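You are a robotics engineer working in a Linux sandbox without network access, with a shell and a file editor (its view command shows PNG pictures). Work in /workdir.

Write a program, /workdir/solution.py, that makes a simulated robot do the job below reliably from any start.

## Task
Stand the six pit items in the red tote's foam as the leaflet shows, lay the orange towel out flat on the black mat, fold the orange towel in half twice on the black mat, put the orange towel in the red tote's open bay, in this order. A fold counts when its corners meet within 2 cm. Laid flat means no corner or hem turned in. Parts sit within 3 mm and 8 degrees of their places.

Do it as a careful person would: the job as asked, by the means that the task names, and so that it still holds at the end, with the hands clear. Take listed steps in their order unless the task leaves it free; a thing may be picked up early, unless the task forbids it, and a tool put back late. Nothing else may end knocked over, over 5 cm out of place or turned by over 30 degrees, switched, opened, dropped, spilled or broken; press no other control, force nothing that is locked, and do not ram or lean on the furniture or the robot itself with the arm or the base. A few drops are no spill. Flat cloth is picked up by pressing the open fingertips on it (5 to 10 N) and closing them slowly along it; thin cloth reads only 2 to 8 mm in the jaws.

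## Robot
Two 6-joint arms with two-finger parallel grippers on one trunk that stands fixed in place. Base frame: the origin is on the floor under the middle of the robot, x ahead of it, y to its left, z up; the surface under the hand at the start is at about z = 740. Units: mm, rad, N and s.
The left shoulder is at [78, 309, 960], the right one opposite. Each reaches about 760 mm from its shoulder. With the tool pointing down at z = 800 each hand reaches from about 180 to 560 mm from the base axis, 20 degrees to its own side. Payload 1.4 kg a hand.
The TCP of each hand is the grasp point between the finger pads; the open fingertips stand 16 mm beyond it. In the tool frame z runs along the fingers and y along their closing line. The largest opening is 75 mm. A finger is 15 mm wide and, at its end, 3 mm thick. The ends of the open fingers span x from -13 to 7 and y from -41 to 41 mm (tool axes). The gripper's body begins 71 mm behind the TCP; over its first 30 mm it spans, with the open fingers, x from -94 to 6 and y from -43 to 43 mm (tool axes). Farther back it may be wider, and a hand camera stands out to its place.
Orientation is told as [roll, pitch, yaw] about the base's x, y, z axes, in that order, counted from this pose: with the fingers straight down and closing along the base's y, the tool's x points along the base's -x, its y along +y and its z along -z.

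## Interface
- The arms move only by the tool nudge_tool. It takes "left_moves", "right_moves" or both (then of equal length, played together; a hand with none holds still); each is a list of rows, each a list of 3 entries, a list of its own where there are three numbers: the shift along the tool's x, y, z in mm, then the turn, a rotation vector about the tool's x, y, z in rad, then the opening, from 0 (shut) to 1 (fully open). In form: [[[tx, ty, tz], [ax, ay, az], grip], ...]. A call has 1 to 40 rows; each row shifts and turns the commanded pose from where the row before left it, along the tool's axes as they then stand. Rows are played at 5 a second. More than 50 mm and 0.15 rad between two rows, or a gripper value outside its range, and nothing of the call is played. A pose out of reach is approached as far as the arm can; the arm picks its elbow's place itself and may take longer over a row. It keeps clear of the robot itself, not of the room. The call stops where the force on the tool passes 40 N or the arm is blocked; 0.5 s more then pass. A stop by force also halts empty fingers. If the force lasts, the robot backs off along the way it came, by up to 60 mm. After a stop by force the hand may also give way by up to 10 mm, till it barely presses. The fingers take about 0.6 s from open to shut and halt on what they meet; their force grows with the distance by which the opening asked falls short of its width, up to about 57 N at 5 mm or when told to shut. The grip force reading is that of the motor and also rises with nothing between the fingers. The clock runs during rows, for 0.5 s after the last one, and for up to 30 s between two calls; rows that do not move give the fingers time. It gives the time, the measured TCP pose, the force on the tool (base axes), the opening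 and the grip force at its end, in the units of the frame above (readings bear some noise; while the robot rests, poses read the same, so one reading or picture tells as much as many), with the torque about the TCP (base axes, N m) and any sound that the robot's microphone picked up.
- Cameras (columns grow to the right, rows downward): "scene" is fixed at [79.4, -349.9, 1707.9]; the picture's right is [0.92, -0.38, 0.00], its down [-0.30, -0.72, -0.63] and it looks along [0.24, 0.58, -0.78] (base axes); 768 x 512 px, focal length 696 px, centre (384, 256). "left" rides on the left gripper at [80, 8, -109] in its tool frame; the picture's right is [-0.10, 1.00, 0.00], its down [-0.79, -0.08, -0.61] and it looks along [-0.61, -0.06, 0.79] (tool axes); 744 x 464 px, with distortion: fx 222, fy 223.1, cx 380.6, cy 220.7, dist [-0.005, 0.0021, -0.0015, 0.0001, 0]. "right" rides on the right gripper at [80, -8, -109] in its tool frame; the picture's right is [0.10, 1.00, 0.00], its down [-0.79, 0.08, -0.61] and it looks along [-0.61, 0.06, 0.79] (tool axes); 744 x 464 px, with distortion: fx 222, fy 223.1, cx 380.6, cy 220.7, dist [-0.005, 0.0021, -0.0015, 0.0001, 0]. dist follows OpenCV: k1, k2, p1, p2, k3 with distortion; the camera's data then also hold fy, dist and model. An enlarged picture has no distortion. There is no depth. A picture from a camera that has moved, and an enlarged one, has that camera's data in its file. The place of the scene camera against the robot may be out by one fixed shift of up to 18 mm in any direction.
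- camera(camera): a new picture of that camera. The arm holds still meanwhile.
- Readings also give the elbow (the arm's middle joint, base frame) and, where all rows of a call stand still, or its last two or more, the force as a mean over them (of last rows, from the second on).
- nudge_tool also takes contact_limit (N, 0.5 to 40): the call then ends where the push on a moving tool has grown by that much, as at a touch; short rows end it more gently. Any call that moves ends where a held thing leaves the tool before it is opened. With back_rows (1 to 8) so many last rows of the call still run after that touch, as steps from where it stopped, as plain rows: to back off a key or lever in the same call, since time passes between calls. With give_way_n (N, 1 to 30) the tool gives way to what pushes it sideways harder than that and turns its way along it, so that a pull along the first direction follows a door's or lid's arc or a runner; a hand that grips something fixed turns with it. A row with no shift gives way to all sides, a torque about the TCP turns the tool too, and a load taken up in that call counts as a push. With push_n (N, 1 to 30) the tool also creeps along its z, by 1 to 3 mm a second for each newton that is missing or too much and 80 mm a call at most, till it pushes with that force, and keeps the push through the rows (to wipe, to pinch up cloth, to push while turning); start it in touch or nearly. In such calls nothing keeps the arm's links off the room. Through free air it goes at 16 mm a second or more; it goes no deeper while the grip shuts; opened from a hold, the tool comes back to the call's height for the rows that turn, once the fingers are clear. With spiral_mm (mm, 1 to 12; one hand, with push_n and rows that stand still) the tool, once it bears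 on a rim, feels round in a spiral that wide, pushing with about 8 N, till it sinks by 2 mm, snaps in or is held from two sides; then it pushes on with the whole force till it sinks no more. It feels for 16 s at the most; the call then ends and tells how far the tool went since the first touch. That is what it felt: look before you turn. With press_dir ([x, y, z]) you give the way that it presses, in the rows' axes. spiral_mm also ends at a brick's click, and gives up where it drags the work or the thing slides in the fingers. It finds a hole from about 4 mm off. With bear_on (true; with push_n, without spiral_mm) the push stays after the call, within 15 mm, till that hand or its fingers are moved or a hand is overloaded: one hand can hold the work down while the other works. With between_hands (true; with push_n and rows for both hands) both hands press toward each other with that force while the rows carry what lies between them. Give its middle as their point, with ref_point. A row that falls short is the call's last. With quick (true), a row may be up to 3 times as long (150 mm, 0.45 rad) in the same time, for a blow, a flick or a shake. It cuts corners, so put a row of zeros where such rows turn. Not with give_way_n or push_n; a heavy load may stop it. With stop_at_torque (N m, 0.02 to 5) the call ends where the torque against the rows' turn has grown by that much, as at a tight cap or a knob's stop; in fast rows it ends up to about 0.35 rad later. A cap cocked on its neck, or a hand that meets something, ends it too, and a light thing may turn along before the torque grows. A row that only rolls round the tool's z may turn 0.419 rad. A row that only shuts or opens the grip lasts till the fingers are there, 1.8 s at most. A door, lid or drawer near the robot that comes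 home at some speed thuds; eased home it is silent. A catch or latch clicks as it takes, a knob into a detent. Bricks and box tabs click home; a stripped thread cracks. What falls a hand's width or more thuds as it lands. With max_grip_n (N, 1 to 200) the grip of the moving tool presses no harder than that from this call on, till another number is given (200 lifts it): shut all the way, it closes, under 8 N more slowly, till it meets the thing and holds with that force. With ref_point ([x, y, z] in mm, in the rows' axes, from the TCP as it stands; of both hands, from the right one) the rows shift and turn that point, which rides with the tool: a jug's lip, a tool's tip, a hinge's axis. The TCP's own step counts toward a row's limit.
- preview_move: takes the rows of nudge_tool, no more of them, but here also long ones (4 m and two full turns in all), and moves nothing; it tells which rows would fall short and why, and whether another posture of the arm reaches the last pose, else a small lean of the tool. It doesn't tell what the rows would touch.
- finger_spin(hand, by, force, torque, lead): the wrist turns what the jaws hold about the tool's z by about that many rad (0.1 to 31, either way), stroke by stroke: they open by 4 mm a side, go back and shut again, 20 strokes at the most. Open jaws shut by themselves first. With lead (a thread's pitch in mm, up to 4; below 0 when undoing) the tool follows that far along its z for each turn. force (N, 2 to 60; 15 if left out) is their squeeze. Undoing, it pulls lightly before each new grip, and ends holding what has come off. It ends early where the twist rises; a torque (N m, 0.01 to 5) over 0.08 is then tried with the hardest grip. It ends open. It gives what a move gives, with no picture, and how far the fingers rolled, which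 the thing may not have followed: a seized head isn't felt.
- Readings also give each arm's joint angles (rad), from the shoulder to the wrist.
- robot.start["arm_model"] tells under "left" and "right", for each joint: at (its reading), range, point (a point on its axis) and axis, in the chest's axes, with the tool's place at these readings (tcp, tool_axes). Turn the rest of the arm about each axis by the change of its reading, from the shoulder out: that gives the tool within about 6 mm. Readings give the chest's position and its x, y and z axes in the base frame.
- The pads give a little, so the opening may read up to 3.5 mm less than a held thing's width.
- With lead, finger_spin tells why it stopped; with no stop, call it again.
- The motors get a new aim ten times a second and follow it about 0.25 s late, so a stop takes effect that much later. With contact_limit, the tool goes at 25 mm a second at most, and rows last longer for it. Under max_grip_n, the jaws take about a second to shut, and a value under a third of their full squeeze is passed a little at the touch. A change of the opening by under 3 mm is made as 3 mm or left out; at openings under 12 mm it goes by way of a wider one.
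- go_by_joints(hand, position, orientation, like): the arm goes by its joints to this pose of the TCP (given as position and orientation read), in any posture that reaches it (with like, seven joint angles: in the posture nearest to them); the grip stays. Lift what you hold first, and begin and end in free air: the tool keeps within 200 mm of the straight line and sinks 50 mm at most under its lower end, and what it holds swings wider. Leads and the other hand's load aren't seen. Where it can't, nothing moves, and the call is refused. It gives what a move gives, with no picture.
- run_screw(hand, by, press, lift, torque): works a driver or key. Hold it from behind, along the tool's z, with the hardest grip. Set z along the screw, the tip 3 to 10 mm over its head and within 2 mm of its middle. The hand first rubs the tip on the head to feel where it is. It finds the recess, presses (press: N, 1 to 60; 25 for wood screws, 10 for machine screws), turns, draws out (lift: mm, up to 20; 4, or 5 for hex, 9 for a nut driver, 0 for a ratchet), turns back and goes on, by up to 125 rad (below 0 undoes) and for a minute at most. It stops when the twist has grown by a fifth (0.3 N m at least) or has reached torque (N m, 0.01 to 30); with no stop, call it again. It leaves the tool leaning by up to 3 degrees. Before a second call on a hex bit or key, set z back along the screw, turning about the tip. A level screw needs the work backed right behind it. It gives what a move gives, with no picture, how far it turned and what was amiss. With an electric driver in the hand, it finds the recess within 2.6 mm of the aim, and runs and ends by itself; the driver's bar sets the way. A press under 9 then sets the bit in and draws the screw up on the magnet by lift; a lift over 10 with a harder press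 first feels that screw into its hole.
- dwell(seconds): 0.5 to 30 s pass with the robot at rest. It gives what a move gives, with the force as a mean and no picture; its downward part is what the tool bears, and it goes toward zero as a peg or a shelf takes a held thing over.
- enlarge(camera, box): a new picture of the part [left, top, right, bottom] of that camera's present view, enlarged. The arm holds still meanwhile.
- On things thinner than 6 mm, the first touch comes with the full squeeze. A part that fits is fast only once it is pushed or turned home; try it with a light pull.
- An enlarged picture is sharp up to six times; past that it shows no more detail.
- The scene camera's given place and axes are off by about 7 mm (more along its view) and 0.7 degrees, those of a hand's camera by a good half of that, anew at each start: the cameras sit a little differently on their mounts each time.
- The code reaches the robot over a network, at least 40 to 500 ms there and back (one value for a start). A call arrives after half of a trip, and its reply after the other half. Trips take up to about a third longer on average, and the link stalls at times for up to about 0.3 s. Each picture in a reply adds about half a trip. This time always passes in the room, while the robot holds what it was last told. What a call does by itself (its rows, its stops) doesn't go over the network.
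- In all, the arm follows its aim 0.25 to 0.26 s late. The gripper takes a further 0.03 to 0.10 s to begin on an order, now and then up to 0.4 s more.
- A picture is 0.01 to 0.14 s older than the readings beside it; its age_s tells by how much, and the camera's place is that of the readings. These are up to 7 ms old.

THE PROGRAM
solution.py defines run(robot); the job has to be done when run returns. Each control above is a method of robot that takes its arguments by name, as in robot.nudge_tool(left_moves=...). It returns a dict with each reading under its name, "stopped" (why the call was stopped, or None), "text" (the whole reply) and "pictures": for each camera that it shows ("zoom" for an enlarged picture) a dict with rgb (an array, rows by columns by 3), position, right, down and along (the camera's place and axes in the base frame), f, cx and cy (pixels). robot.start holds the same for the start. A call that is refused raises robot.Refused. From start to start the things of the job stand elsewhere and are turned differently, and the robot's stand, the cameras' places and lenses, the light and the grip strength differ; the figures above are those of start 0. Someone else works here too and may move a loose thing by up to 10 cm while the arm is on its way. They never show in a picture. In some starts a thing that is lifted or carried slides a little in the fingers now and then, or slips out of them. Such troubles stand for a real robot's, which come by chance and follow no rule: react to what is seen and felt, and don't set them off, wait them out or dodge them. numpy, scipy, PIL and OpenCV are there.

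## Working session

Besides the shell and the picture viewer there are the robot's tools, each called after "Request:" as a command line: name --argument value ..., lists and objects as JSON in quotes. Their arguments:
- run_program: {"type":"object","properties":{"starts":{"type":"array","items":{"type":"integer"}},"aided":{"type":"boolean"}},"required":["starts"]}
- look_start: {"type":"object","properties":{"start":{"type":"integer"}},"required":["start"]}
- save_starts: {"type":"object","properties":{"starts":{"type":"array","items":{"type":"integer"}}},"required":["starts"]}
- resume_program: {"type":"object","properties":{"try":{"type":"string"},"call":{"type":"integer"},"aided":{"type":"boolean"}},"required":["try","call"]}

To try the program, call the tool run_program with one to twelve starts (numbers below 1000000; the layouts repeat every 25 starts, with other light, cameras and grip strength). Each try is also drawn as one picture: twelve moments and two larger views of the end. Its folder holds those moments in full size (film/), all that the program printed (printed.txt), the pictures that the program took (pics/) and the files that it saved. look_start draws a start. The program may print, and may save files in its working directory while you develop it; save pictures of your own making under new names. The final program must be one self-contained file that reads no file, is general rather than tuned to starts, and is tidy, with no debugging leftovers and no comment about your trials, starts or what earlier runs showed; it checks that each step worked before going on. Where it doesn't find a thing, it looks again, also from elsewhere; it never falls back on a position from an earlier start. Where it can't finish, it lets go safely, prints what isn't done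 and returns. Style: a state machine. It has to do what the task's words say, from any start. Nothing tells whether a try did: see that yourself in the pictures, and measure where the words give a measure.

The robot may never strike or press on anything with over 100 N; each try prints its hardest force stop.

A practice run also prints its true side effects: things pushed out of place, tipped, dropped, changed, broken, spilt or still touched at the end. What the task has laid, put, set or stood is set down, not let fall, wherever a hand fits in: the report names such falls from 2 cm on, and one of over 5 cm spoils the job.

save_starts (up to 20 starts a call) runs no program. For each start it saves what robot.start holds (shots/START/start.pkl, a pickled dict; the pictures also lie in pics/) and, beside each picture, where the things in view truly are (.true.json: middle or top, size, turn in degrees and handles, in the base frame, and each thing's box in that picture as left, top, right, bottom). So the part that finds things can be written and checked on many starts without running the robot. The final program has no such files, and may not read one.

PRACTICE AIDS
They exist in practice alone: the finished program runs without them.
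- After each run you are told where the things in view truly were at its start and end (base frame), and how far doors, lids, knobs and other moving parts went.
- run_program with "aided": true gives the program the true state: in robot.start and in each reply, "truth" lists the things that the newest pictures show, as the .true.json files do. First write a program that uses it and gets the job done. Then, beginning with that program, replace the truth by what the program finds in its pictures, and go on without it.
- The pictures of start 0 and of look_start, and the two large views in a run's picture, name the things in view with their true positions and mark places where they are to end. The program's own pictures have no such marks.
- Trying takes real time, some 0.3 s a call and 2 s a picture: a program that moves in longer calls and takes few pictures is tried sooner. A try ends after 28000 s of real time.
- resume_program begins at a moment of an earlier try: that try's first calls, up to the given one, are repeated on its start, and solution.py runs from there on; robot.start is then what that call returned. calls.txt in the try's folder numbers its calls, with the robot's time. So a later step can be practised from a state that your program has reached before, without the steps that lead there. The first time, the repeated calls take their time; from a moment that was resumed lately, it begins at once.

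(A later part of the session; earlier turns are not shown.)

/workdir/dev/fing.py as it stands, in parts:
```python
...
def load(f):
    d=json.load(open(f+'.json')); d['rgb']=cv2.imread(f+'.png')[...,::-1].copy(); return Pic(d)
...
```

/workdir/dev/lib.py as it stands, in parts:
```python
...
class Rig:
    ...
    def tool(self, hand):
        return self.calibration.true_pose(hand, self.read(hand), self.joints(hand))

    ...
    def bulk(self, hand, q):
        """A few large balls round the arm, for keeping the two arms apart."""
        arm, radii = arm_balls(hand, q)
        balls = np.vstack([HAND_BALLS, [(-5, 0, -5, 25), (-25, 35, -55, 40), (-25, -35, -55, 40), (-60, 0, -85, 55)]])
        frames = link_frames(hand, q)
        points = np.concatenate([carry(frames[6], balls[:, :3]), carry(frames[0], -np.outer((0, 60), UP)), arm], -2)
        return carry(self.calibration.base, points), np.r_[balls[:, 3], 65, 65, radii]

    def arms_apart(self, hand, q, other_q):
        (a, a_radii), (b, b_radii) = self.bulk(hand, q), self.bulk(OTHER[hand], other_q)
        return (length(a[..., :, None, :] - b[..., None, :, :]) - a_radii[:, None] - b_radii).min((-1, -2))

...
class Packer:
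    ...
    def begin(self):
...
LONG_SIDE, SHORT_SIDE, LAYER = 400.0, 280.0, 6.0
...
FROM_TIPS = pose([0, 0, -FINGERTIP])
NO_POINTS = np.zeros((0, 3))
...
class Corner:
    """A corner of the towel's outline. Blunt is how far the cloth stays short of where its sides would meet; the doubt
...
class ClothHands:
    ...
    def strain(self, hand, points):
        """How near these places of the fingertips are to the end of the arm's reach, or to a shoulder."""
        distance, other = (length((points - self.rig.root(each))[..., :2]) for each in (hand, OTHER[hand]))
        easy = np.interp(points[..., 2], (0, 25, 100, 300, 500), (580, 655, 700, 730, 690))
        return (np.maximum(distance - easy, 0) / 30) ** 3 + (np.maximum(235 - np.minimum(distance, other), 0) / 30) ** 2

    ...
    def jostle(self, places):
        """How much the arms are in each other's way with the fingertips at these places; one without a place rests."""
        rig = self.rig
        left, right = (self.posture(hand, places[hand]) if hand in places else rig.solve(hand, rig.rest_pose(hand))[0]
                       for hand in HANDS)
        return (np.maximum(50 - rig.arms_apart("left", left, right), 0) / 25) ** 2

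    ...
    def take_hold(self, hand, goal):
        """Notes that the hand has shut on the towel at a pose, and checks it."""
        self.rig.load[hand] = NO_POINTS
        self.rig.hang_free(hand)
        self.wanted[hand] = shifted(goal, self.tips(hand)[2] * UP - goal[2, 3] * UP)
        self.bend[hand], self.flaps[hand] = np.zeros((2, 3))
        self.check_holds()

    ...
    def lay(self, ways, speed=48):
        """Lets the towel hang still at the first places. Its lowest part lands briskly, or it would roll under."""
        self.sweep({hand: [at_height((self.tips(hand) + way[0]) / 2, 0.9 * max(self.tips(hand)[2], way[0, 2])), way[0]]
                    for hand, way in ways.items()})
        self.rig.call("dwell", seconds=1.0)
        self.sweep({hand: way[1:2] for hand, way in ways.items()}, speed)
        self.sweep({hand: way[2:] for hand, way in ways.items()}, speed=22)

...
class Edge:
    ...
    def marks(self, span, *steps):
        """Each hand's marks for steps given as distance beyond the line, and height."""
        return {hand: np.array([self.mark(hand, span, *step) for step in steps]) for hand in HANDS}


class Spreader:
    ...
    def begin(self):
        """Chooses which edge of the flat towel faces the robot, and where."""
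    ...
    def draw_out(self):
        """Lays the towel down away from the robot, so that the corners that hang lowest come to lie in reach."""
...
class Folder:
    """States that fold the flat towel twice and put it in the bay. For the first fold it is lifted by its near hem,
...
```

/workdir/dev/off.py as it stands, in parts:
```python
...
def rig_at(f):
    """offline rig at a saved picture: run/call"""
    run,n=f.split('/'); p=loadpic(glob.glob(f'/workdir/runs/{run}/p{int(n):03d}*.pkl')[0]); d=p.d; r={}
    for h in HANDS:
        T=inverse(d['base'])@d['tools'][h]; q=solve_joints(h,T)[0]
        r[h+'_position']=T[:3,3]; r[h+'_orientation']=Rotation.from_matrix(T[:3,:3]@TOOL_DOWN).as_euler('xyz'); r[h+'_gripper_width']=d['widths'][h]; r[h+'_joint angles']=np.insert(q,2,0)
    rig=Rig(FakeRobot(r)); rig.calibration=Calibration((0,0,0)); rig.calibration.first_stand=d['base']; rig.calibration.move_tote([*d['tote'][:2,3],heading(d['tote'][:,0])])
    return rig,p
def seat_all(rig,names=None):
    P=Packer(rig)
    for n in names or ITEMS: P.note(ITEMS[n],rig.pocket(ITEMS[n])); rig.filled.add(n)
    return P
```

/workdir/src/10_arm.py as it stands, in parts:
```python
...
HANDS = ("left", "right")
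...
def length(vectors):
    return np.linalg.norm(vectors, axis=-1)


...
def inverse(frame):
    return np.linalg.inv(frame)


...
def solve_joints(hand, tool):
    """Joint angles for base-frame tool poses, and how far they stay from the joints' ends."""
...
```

View /tmp/m.png

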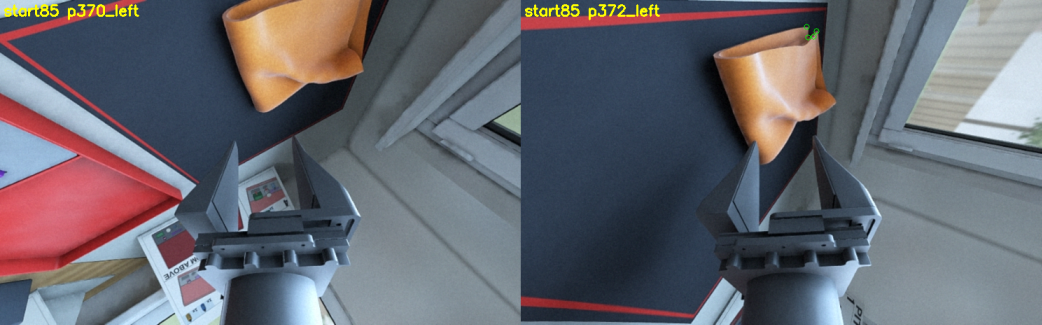

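```bash
cd /workdir/dev; cat > t1.py <<'E'
from off import *
rig,p=rig_at('081_start95/602'); seat_all(rig); F=Folder(rig); S=F.spreader; C=F.cloth; S.begin()
for h in HANDS: rig.load[h]=NO_POINTS; C.take_hold(h,rig.tool(h)@inverse(FROM_TIPS))
def pt(marks,speed,slack):
    ql,qr=(solve_joints(h,np.array(marks[h]))[0] for h in HANDS)
    print('  apart',rig.arms_apart('left',ql,qr).round())
    (a,ra),(b,rb)=rig.bulk('left',ql[0]),rig.bulk('right',qr[0]); d=length(a[:,None]-b)-ra[:,None]-rb; i,j=np.unravel_index(d.argmin(),d.shape); print('   ',i,a[i].round(),ra[i],j,b[j].round(),rb[j],len(ra),ql[0].round(1),qr[0].round(1))
rig.pass_through=pt; rig.call=lambda *a,**k:0
def ld(ways,keepers=()):
    print(*[f'{h[0]} {w[0].round()} {w[-1].round()}' for h,w in ways.items()],keepers,'jostle',C.jostle(ways).round(1),[C.strain(h,w).round(1) for h,w in ways.items()]); C.lay(ways)
S.lay_down=ld
S.corners={h:Corner(np.zeros(2),0,1.6,0,0) for h in HANDS}
S.held,S.turned_back=SHORT_SIDE,True; S.draw_out()
E
python3 t1.py; sed -n '/^def arm_balls/,/^def [b-z]/p' ../src/10_arm.py; grep -n "HAND_BALLS =" -A3 ../src/10_arm.py; grep -h "meet the other" ../runs/08[01]*/log.txt | sed 's/.*\[.\(right\|left\) hand/\1/' | cut -c1-200; grep -c "meet the other" ../runs/081*/log.txt
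```

```text
l [-131. -166.  395.] [-30. 211.  25.] r [  70. -220.  395.] [171. 157.  25.] () jostle [0. 0. 0.] [array([0.3, 0. , 0.6]), array([0., 0., 0.])]
  apart [95. 96. 76. 47. 32. 32.]
    7 [-153.   -9.  452.] 40.0 6 [  -3. -100.  463.] 40.0 25 [1.1 0.6 0.8 0.8 2.4 1.1] [-0.2  0.1  1.1  1.2  1.4 -0.2]
  apart [ 46.  36.  36.  52.  67.  86. 100.]
    2 [-265. -217.  341.] 20.0 13 [-248. -324.  322.] 45.0 25 [1.3 0.7 0.8 0.6 2.3 0.9] [-0.6  0.1  1.3  1.3  1.  -1. ]
  apart [96. 94. 92. 91. 91. 90.]
    7 [-88.   7. 224.] 40.0 6 [ 86. -18. 225.] 40.0 25 [1.1 1.1 0.7 0.8 2.6 1.6] [-0.2  0.6  1.4  0.6  1.2 -0.6]
def arm_balls(hand, q):
    """Base-frame points and radii that stand for the arm from its shoulder to its wrist."""
    frames = link_frames(hand, q)
    share = np.linspace(0, 1, 6)[:, None]
    points = np.concatenate([carry(frames[1], share * [0, 0, UPPER_ARM]),
                             carry(frames[2], share * [0, 0, FOREARM[2]] + [FOREARM[0], 0, 0]),
                             carry(frames[3], np.array([(-45.0, 0, 30), (-60.0, 0, WRIST_LINK)]))], -2)
    return points, np.full(points.shape[-2], 45.0)
159:HAND_BALLS = np.array([(-44, 0, -125, 36), (-44, 0, -170, 40), (88, 0, -120, 20), (50, 0, -140, 12),
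160-                       (15, 0, -140, 12)], float)
161-
162-
right out of reach, approached as far as the arm can: row 2 (row 2: the arm would meet the other arm; short by 47.0 mm and 0.105 rad)']
right out of reach, approached as far as the arm can: row 1 (row 1: the arm would meet the other arm; short by 5.0 mm and 0.017 rad)']
../runs/081_start76/log.txt:0
../runs/081_start79/log.txt:0
../runs/081_start81/log.txt:0
../runs/081_start84/log.txt:0
../runs/081_start85/log.txt:0
../runs/081_start88/log.txt:0
../runs/081_start90/log.txt:0
../runs/081_start93/log.txt:0
../runs/081_start95/log.txt:2
../runs/081_start96/log.txt:0
```

```bash
cd /workdir; ls; ls src dev 2>/dev/null | head -100; wc -l src/*.py
```

```text
dev
old
pics
runs
shots
solution.py
src
start0
dev:
L
T
V
X
__pycache__
base.py
build.py
bundle0.py
c_data.py
c_show.py
corn.pkl
crop.py
e1.py
e10.py
e11.py
e12.py
e13.py
e14.py
e15.py
e16.py
e2.py
e3.py
e4.py
e5.py
e6.py
e7.py
e8.py
e9.py
e_.py
ed.py
errm.py
fing.py
full.py
fx.py
geo0.py
h_.py
harness.py
hist.py
itrace.py
kin0.py
lib.py
mont.py
off.py
pk.py
plot.py
room.py
seg.py
seq.py
show.py
summ.py
t1.py
t_coarse.py
t_col.py
t_find.py
t_flip.py
t_heap.py
t_hull.py
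t_item.py
t_lay.py
t_lean.py
t_lean2.py
t_or.py
t_plan.py
t_seat.py
t_seat2.py
t_shape.py
t_shape2.py
t_sp.py
t_x.py
top.py
trk.pkl
trk0.py
trk2.pkl
ttrace.py
tw.py

src:
00_head.py
10_arm.py
20_picture.py
25_station.py
30_rig.py
35_finding.py
40_items.py
45_cloth.py
50_towel.py
55_folding.py
90_main.py
    19 src/00_head.py
   181 src/10_arm.py
   179 src/20_picture.py
   306 src/25_station.py
   470 src/30_rig.py
   231 src/35_finding.py
   443 src/40_items.py
   405 src/45_cloth.py
   229 src/50_towel.py
   184 src/55_folding.py
    62 src/90_main.py
  2709 total
```

```bash
cd /workdir; cat src/45_cloth.py
```

```text
# ---------------------------------------------------------------- seeing and handling cloth

LONG_SIDE, SHORT_SIDE, LAYER = 400.0, 280.0, 6.0
NEAT_SIDES = (((272, 392), (296, 416)), ((132, 390), (152, 415)), ((122, 180), (152, 208)))
NEAT_CUT = [13, 32, 32]
DIAGONAL = np.hypot(LONG_SIDE, SHORT_SIDE)
TABLE_GRID = np.stack(np.meshgrid(np.arange(-194.0, 240), np.arange(-560.0, 330)), -1)
PINCH_OPENING, PINCH_PRESS_N = 52.0, 9.0
CAREFUL, BRISK = 12, 110      # speeds, in mm a row
PLEAT = 11.0      # how much cloth a pinch at the hem draws in from the inner side
CUBE = np.array(list(itertools.product((0, -1, 1), repeat=3)))
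WEDGE = np.array([place for place in itertools.product(np.arange(3, 25, 1.5), repeat=2) if length(place) < 25])
SMOOTH_OUT = ((3, 0, 12), (8, 0, 24), (13, 0, 36), (18, 1, 48), (20, 12, 48), (20, 30, 48))
FROM_TIPS = pose([0, 0, -FINGERTIP])
NO_POINTS = np.zeros((0, 3))


def bearing(angle):
    return np.stack([np.cos(angle), np.sin(angle)], -1)


def axes(toward):
    """The level directions along a heading and to the left of it."""
    return bearing(toward + np.array([0, np.pi / 2]))


def tilted(places, toward, tilt):
    """Frames whose x runs toward a heading, tilted so that a tool that hangs in them points that way."""
    return pose(places, turn_about(2, toward) @ turn_about(1, -np.asarray(tilt)))


def choices(*values):
    return [grid.ravel() for grid in np.meshgrid(*values)]


def off_mat(places):
    return length(np.maximum(abs(places[..., :2]) - MAT_HALF, 0))


@dataclass
class Corner:
    """A corner of the towel's outline. Blunt is how far the cloth stays short of where its sides would meet; the doubt
    is 0 for one of the towel's own corners that lies flat, and 1 or more for the end of a fold."""
    place: np.ndarray
    inward: float
    angle: float = np.pi / 2
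    blunt: float = 0.0
    doubt: float = 0.5

    def pinch_middles(self, closings):
        """For each closing direction, a place where one fingertip is well on the cloth and the other on its hem."""
        normals = bearing(self.inward + (np.pi - self.angle) / 2 * np.array([1, -1]))
        deeper = bearing(closings) @ normals.T
        deeper *= np.where(deeper.sum(-1, keepdims=True) < 0, -1, 1)
        depths = 11 + np.maximum(11 * deeper, -PINCH_OPENING / 2 * deeper)
        return self.place + depths @ np.linalg.inv(normals).T + max(self.blunt - 4, 0) * bearing(self.inward)


def carve(pictures, points):
    """Which points are orange in all the pictures that show them, and how many pictures show each."""
    orange, views = np.ones(points.shape[:-1], bool), np.zeros(points.shape[:-1], int)
    for picture in pictures:
        pixels = picture.project(points)
        is_orange = picture.sample(picture.orange, pixels) > 0.5
        shown = picture.within(pixels) & (is_orange | (picture.sample(picture.covered, pixels) == 0))
        orange &= is_orange | ~shown
        views += shown
    return orange & (views > 0), views


class Spread:
    """What the towel covers of the table, if it is so many layers thick."""

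    def __init__(self, pictures, layers=1):
        self.pictures, self.layers = pictures, layers
        orange, views = carve(pictures, at_height(TABLE_GRID, np.array([1, LAYER * layers - 1])[:, None, None]))
        orange, views = orange.all(0), views.min(0)
        cloth = cv2.morphologyEx(np.uint8(orange), cv2.MORPH_CLOSE, np.ones((5, 5)))
        contours = cv2.findContours(cloth, cv2.RETR_EXTERNAL, cv2.CHAIN_APPROX_NONE)[0]
        contour = max(contours, key=cv2.contourArea, default=np.zeros((1, 1, 2), np.int32))
        self.area = cv2.contourArea(contour)
        if self.area < 2000:
            raise StepFailed("the towel is not in sight")
        cells = gaussian_filter1d(np.float64(contour[:, 0]), 1.5, axis=0, mode="wrap")
        way = np.cumsum(length(cells - np.roll(cells, 1, 0)))
        cells = np.column_stack([np.interp(np.arange(way[0], way[-1]), way, axis) for axis in cells.T])
        unseen = np.pad(np.uint8(views == 0)[1:-1, 1:-1], 1, constant_values=1)
        self.open_ended = cv2.dilate(unseen, np.ones((7, 7)))[tuple(np.int32(cells.round()).T[::-1])] > 0
        self.rim = cells + TABLE_GRID[0, 0]
        self.corners = self.find_corners()

    def shows(self, place):
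        return carve(self.pictures, at_height(place + 10 * ring(8), 0.0))[1].all()

    def find_corners(self):
        def along(mm):
            return np.roll(self.rim, -mm, 0)

        sides = np.stack([heading(along(26) - along(8)), heading(along(-26) - along(-8))], 1)
        angles = (sides[:, 0] - sides[:, 1]) % (2 * np.pi)
        sharpness = -((heading(along(16) - self.rim) - heading(along(-16) - self.rim)) % (2 * np.pi))
        unsure = maximum_filter1d(np.uint8(self.open_ended), 41, mode="wrap")
        peaks = (sharpness == maximum_filter1d(sharpness, 33, mode="wrap")) & (angles < 2.3) & (unsure == 0)
        corners = []
        for i in np.nonzero(peaks)[0]:
            angle, inward = max(angles[i], 0.8), sides[i, 1] + angles[i] / 2
            normals = bearing(inward + (np.pi - angle) / 2 * np.array([-1, 1]))
            place = np.linalg.solve(normals, np.sum(normals * [along(10)[i], along(-10)[i]], 1))
            doubt = self.crookedness(i) / 0.6 + self.shading(place + WEDGE @ axes(inward - np.pi / 4)) / 0.02 - 1.5
            corners.append(Corner(place, inward, angle, length(self.rim - place).min(), max(doubt, 0)))
        return corners

    def crookedness(self, index):
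        """How far the outline round one of its points strays from a right angle."""
        before, after = (np.take(self.rim, index + way * np.arange(25), 0, mode="wrap") for way in (-1, 1))
        both = np.vstack([before - before.mean(0), (after - after.mean(0)) @ axes(np.pi / 2)])
        return np.linalg.svd(both)[1][1] / np.sqrt(len(both))

    def shading(self, places):
        """How uneven the cloth's colour is at these places, beyond a steady slope of the light."""
        picture = max(self.pictures, key=lambda picture: picture.shows(picture.project(at_height(places, 5.0))).mean())
        shades = np.log(np.mean([picture.sample(picture.rgb, picture.project(at_height(places + 1.5 * step[:2], 5.0)))
                                 for step in CUBE[::3]], 0) + 8)
        plane = at_height(places, 1.0)
        return np.std(shades - plane @ np.linalg.lstsq(plane, shades, rcond=None)[0])

    def box(self, toward):
        """Middle, heading and sides of the tightest rectangle, told along the side that is nearest to a heading."""
        middle, sides, angle = cv2.minAreaRect(np.float32(self.rim))
        quarters = round((toward - np.radians(angle)) / (np.pi / 2))
        return np.array(middle), np.radians(angle) + quarters * np.pi / 2, np.roll(sides, quarters)

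    def box_corners(self, toward):
        """The corners of that rectangle: near right, near left, far right, far left."""
        middle, toward, sides = self.box(toward)
        return [Corner(middle + sides / 2 * end @ axes(toward), toward + heading(-np.array(end)))
                for end in itertools.product((-1, 1), repeat=2)]

    def is_neat(self, folds, slack=0):
        """Whether this is the full rectangle of a towel that is flat, or truly folded so many times."""
        sides = np.sort(self.box(0.0)[2])
        least, most = NEAT_SIDES[folds]
        cut = max(length(self.rim - corner.place).min() for corner in self.box_corners(0.0))
        return (least <= sides).all() and (sides <= most).all() and cut < NEAT_CUT[folds] + slack

    def confirmed_by(self, picture):
        """The outline as one more picture trims it, if that shows the towel still in its place."""
        trimmed = Spread(self.pictures + [picture], self.layers)
        if np.sum(length(self.rim[:, None] - trimmed.rim[::5]).min(1) > 8 + 4 * self.layers) > 80:
            raise StepFailed("the towel has been moved")
        return trimmed

    def corner_like(self, corner, within):
        """This outline's corner that best answers to an expected one; that one itself if none is made out."""
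        near = [each for each in self.corners
                if length(each.place - corner.place) < within and np.cos(each.inward - corner.inward) > 0.7]
        return min(near, key=lambda each: length(each.place - corner.place) + within / 3 * min(each.doubt, 1), default=corner)


class ClothHands:
    """The rig's hands at work on the towel. Poses are those of the fingertips. A hand that holds cloth is kept
    turned as it took hold, but for a bend that reach and room ask for."""

    def __init__(self, rig):
        self.rig = rig
        self.wanted, self.bend, self.flaps, self.planned = {}, {}, {}, {}

    def tips(self, hand):
        return (self.rig.tool(hand) @ inverse(FROM_TIPS))[:3, 3]

    def span(self):
        return length(self.tips("left") - self.tips("right"))

    def flap(self, hand):
        """Where the held corner comes to lie, from the fingertips."""
        return self.wanted[hand][:2, :3] @ self.flaps[hand]

    def strain(self, hand, points):
        """How near these places of the fingertips are to the end of the arm's reach, or to a shoulder."""
        distance, other = (length((points - self.rig.root(each))[..., :2]) for each in (hand, OTHER[hand]))
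        easy = np.interp(points[..., 2], (0, 25, 100, 300, 500), (580, 655, 700, 730, 690))
        return (np.maximum(distance - easy, 0) / 30) ** 3 + (np.maximum(235 - np.minimum(distance, other), 0) / 30) ** 2

    def posture(self, hand, points):
        """Rough joint angles for these places of the fingertips, with the hand leaning out as far as it has to."""
        way = points - self.rig.root(hand)
        tool, arm = WRIST_LINK + WRIST_TO_TCP[2] + FINGERTIP, UPPER_ARM + FOREARM[2]
        play = np.arccos(np.clip((length(way) ** 2 + tool ** 2 - arm ** 2) / (2 * tool * length(way)), -1, 1))
        lean = np.maximum(np.arccos(-unit(way)[..., 2]) - play, 0.3)
        return self.rig.solve(hand, pose(points, tool_turn(heading(way), lean)) @ FROM_TIPS)[0]

    def jostle(self, places):
        """How much the arms are in each other's way with the fingertips at these places; one without a place rests."""
        rig = self.rig
        left, right = (self.posture(hand, places[hand]) if hand in places else rig.solve(hand, rig.rest_pose(hand))[0]
                       for hand in HANDS)
        return (np.maximum(50 - rig.arms_apart("left", left, right), 0) / 25) ** 2

    def awkwardness(self, hand, poses, opening):
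        """How near poses bring the arm to the ends of its joints, to obstacles and to the other arm."""
        rig = self.rig
        q, margin = rig.solve(hand, poses @ FROM_TIPS)
        points, radii = rig.body(hand, q, opening + 5)
        room = np.minimum(rig.distance(points, ("towel", "table")) - 6, points[..., 2] + 100 * (radii < 1) - 4)
        crowding = rig.crowding(hand, q) if opening else 0.1 * np.maximum(25 - rig.arms_apart(hand, q, self.planned[OTHER[hand]]), 0)
        return (60 * np.maximum(0.08 - margin, 0) + 3 * np.maximum(0.25 - margin, 0)
                + 0.3 * np.maximum(radii - room, 0).max(-1) + crowding)

    def ease(self, hand, poses, bends=np.zeros(3), steps=(0.48, 0.32, 0.16, 0.08), opening=0):
        """Bends poses as little as reach and room ask; tells them, their bends and their costs."""
        for step in steps:
            trials = bends[..., None, :] + step * CUBE + np.zeros((len(poses), 1, 1))
            turns = from_rotvec(trials.reshape(-1, 3)).reshape(len(poses), -1, 3, 3)
            bent = pose(poses[:, None, :3, 3], turns @ poses[:, None, :3, :3])
            costs = 1.5 * length(trials) ** 2 + self.awkwardness(hand, bent, opening)
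            best = np.arange(len(poses)), costs.argmin(1)
            bends = trials[best]
        return bent[best], bends, costs[best]

    def view(self, place, distance):
        """An enlarged picture of the towel, from the free hand that is best placed to look at this place."""
        rig = self.rig
        hand = min(HANDS, key=lambda hand: abs(np.log(length(rig.root(hand)[:2] - place) / 400)) + NEVER * rig.holds(hand))
        if not rig.holds(OTHER[hand]):
            rig.rest(OTHER[hand])
        rig.go(hand, rig.viewpoint(hand, at_height(place, 0.0), distance, gaze=0.2), opening=0)
        if rig.width(hand) > 2 * NO_LAYER:
            rig.load[hand] = NO_POINTS
            raise StepFailed("the towel clings to the fingers")
        return rig.look(hand, at_height(Spread([rig.look(hand)]).rim, 0.0))

    def survey(self, place, layers=1):
        """The whole outline of the towel; looks again where a part of it is hidden."""
        pictures = []
        for distance in (440, 360, 300):
            pictures.append(self.view(place, distance / layers ** 0.35))
            spread = Spread(pictures, layers)
            unknown = spread.open_ended
            for hand in filter(self.rig.holds, HANDS):
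                unknown = unknown & (length(spread.rim - self.tips(hand)[:2]) > 110)
            if unknown.sum() < 12:
                break
            place = spread.rim[gaussian_filter1d(np.float32(unknown), 25, mode="wrap").argmax()]
        self.rig.blocks["towel"] = Heap(cv2.convexHull(np.float32(spread.rim))[:, 0], 40.0)
        return spread

    def pinch_pose(self, hand, corner, closing=None):
        """The best pose for pinching a corner, closing along the given heading if it can, and its cost. Fingers that
        point toward the towel's body have to turn less against the cloth when they reach out with it."""
        rig = self.rig
        azimuth, lean = choices(np.radians(np.arange(0, 360, 10)) + (closing or 0), np.radians(np.arange(-18, 50, 6)))
        poses = pose(at_height(corner.pinch_middles(azimuth + np.pi / 2), 0.0), tool_turn(azimuth, lean))
        costs = rig.pose_costs(hand, shifted(poses @ FROM_TIPS, 8 * UP), PINCH_OPENING, spare=("towel",))
        if closing is not None:
            costs += 2 * abs(np.cos(azimuth - closing)) + 1.2 * (1 - lean * np.cos(azimuth - corner.inward))
        costs += rig.crowding(hand, rig.solve(hand, shifted(poses @ FROM_TIPS, 60 * UP))[0])
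        return poses[costs.argmin()], costs.min()

    def choose_grip(self, hand, frames, opening):
        """The pose within these frames, closing along their x, that is the easiest to take in the first of them
        and to keep in the others; and its cost."""
        side, lean, yaw = map(np.radians, choices([-90, 90], np.arange(-72, 73, 6), [-24, -12, 0, 12, 24]))
        poses = pose(frames[0, :3, 3], turn_about(2, yaw) @ frames[0, :3, :3] @ tool_turn(side, lean))
        costs = self.awkwardness(hand, poses, opening) + 8 * yaw ** 2 + 0.4 * lean ** 2
        few = costs.argsort()[:20]
        grips = inverse(frames[0]) @ poses[few]
        costs = costs[few] + sum(self.ease(hand, frame @ grips)[2] for frame in frames[1:])
        return grips[costs.argmin()], costs.min()

    def hover(self, hand, goal, opening=PINCH_OPENING):
        """Goes above a pose, more upright and nodding, so that the camera sees the mat past the fingers; but no
        farther than lets it see that place past the shoulder plate."""
        nods = turn_about(0, 0.65 * goal[2, 1]) @ turn_about(1, np.arange(0, 0.7, 0.1) - max(0.35 + np.arcsin(goal[2, 0]), 0))
        above = shifted(goal, at_height(-70 * abs(goal[2, 1]) * goal[:2, 2], 95.0)) @ pose(np.zeros(3), nods)
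        tools = self.ease(hand, above, opening=opening)[0] @ FROM_TIPS
        sights, plate = np.linspace((tools @ camera_mount(hand))[:, :3, 3], goal[:3, 3], 40), self.rig.obstacles()["trunk"]
        room = corner_distance(plate.across(sights), sights[..., 2] - plate.top).min(0)
        self.rig.go(hand, tools[np.minimum(room, 5).argmax()], opening=opening)

    def pinch(self, hand, corner, closing=None):
        """Looks closely at a corner and pinches it; follows it if it has moved, and tries again if it escapes."""
        for _ in range(4):
            goal, cost = self.pinch_pose(hand, corner, closing)
            if cost >= NEVER:
                break
            self.hover(hand, goal)
            spread = Spread([self.rig.look(hand)])
            if spread.shows(corner.place) and length(spread.rim - corner.place).min() > corner.blunt + 10:
                corner, last = spread.corner_like(corner, 120), corner
                if corner is last:
                    break
                continue
            corner = spread.corner_like(corner, 20)
            goal[:2, 3] = corner.pinch_middles(heading(goal[:3, 1]))
            if self.pinch_at(hand, goal):
                flap = (corner.place - goal[:2, 3]) @ goal[:2, :3]
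                self.flaps[hand] = flap + [0, np.copysign(PLEAT, flap[1]), 0]
                return
        raise StepFailed(f"the {hand} hand does not get the towel's corner")

    def pinch_edge(self, corners):
        """Gets a corner into each hand, the farther one first; that hand makes room for the other."""
        rig, along = self.rig, heading(corners["left"].place - corners["right"].place)
        second, first = sorted(HANDS, key=lambda hand: length(corners[hand].place - rig.root(hand)[:2]) + NEVER * rig.holds(hand))
        if not rig.holds(first):
            self.pinch(first, corners[first], along)
        apart = self.tips(first)[:2] - corners[second].place
        if length(apart) < 170:
            aside = unit(unit(apart) + 0.5 * unit(rig.root(first) - rig.root(second))[:2])
            self.sweep({first: [at_height(np.clip(corners[second].place + 190 * aside, -MAT_HALF, MAT_HALF), 70.0)]})
        self.pinch(second, corners[second], along)

    def poise(self, hand, goal, opening):
        """Brings the open fingers exactly over a pose."""
        self.rig.move(hand, shifted(goal @ FROM_TIPS, 40 * UP), opening=opening)
        self.rig.look(hand)
        self.rig.settle(hand, shifted(goal @ FROM_TIPS, 22 * UP), within=1.5, tries=3)

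    def pinch_at(self, hand, goal):
        """Presses the open fingertips on the cloth, closes them and lifts a little; tells whether they hold a pleat."""
        rig = self.rig
        self.poise(hand, goal, PINCH_OPENING)
        touching = shifted(rig.aim[hand], (LAYER / 2 - self.tips(hand)[2]) * UP)
        down = between(rig.aim[hand], touching, 7)
        forces = PINCH_PRESS_N * np.interp(np.arange(21), (-1, 3, 16, 20), (0, 1, 1.15, 0))
        way = down + list(pressing_aims(hand, touching, forces)) + between(touching, shifted(touching, 35 * UP), 12)
        openings = np.interp(np.arange(len(way)) - len(down), (4, 15), (PINCH_OPENING, 0))
        if rig.play({hand: way}, {hand: openings}, max_grip_n=200) or rig.width(hand) < NO_LAYER:
            rig.grip(hand, PINCH_OPENING)
            rig.let_go(hand)
            return False
        self.take_hold(hand, goal)
        return True

    def take_hold(self, hand, goal):
        """Notes that the hand has shut on the towel at a pose, and checks it."""
        self.rig.load[hand] = NO_POINTS
        self.rig.hang_free(hand)
        self.wanted[hand] = shifted(goal, self.tips(hand)[2] * UP - goal[2, 3] * UP)
        self.bend[hand], self.flaps[hand] = np.zeros((2, 3))
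        self.check_holds()

    def check_holds(self):
        for hand in HANDS:
            if self.rig.load[hand] is not None and not self.rig.holds(hand):
                raise StepFailed(f"the {hand} hand does not hold the towel")

    def steer(self, ways, speed=15):
        """Takes the holding fingertips through equally many poses for each hand; tells their last poses. Careful moves
        make up for the sag that the arms have at their start."""
        rig, aims, last = self.rig, {hand: [] for hand in ways}, {}
        sags = {hand: np.clip((rig.aim[hand] - rig.read(hand))[2, 3], -20, 30) * (speed <= CAREFUL) * UP for hand in ways}
        self.planned = {hand: rig.joints(hand) for hand in HANDS}
        for goals in zip(*ways.values()):
            count = max(len(between(self.wanted[hand], goal, 45, 0.25)) for hand, goal in zip(ways, goals))
            for hand, goal in zip(ways, goals):
                for share in np.arange(1, count + 1) / count:
                    wanted = twisted(self.wanted[hand], share * twist_between(self.wanted[hand], goal))
                    (last[hand],), self.bend[hand], _ = self.ease(hand, wanted[None], self.bend[hand], (0.2, 0.08, 0.04))
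                    q = solve_joints(hand, rig.calibration.reading_for(hand, shifted(last[hand], sags[hand]) @ FROM_TIPS))[0]
                    self.planned[hand] = np.clip(q, JOINT_LOW + 0.02, JOINT_HIGH - 0.02)
                    aims[hand].append(link_frames(hand, self.planned[hand])[6])
                self.wanted[hand] = goal
        rig.pass_through(aims, speed, slack=80)
        self.check_holds()
        return last

    def sweep(self, ways, speed=35):
        """Takes the holding fingertips through places. Two hands turn with the line between them, one with its arm."""
        places = {hand: np.vstack([self.wanted[hand][:3, 3], way]) for hand, way in ways.items()}
        yaws = {hand: heading(way - places.get(OTHER[hand], self.rig.root(hand))) for hand, way in places.items()}
        return self.steer({hand: pose(way, turn_about(2, yaws[hand][1:] - yaws[hand][0]) @ self.wanted[hand][:3, :3])
                           for hand, way in ways.items()}, speed)

    def stretch(self):
        """Holds the towel up between both hands and draws it taut; tells the fingertips' distance."""
        along = unit(self.rig.root("left") - self.rig.root("right"))
        wanted = self.span() - 70
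        while wanted < DIAGONAL and self.span() > wanted - 28:
            wanted += 40 if self.span() > wanted - 18 else 22
            self.sweep({hand: [[-40, 0, 410] + SIDE[hand] * wanted / 2 * along] for hand in HANDS})
        return self.span()

    def lay(self, ways, speed=48):
        """Lets the towel hang still at the first places. Its lowest part lands briskly, or it would roll under."""
        self.sweep({hand: [at_height((self.tips(hand) + way[0]) / 2, 0.9 * max(self.tips(hand)[2], way[0, 2])), way[0]]
                    for hand, way in ways.items()})
        self.rig.call("dwell", seconds=1.0)
        self.sweep({hand: way[1:2] for hand, way in ways.items()}, speed)
        self.sweep({hand: way[2:] for hand, way in ways.items()}, speed=22)

    def slip_off(self, towards, steps):
        """Lets go in steps, each a distance toward the hand's heading, a rise and an opening; then rises clear."""
        rig = self.rig
        ahead, rise, openings = np.transpose(steps)
        shifts = {hand: at_height(ahead[:, None] * bearing(toward), rise) for hand, toward in towards.items()}
        rig.play({hand: shifted(rig.aim[hand], shifts[hand] @ rig.calibration.base[:3, :3]) for hand in towards},
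                 dict.fromkeys(towards, openings))
        for hand in towards:
            rig.load[hand], self.wanted[hand] = None, shifted(self.wanted[hand], shifts[hand][-1])
        self.sweep({hand: [self.wanted[hand][:3, 3] + (100 - rise[-1]) * UP] for hand in towards})

    def release(self, *hands):
        """Opens the fingers slowly, so that the inner one stays and the outer one strokes the corner out."""
        self.slip_off({hand: heading(self.wanted[hand][:3, 1] * self.flaps[hand][1]) for hand in hands}, SMOOTH_OUT)
```

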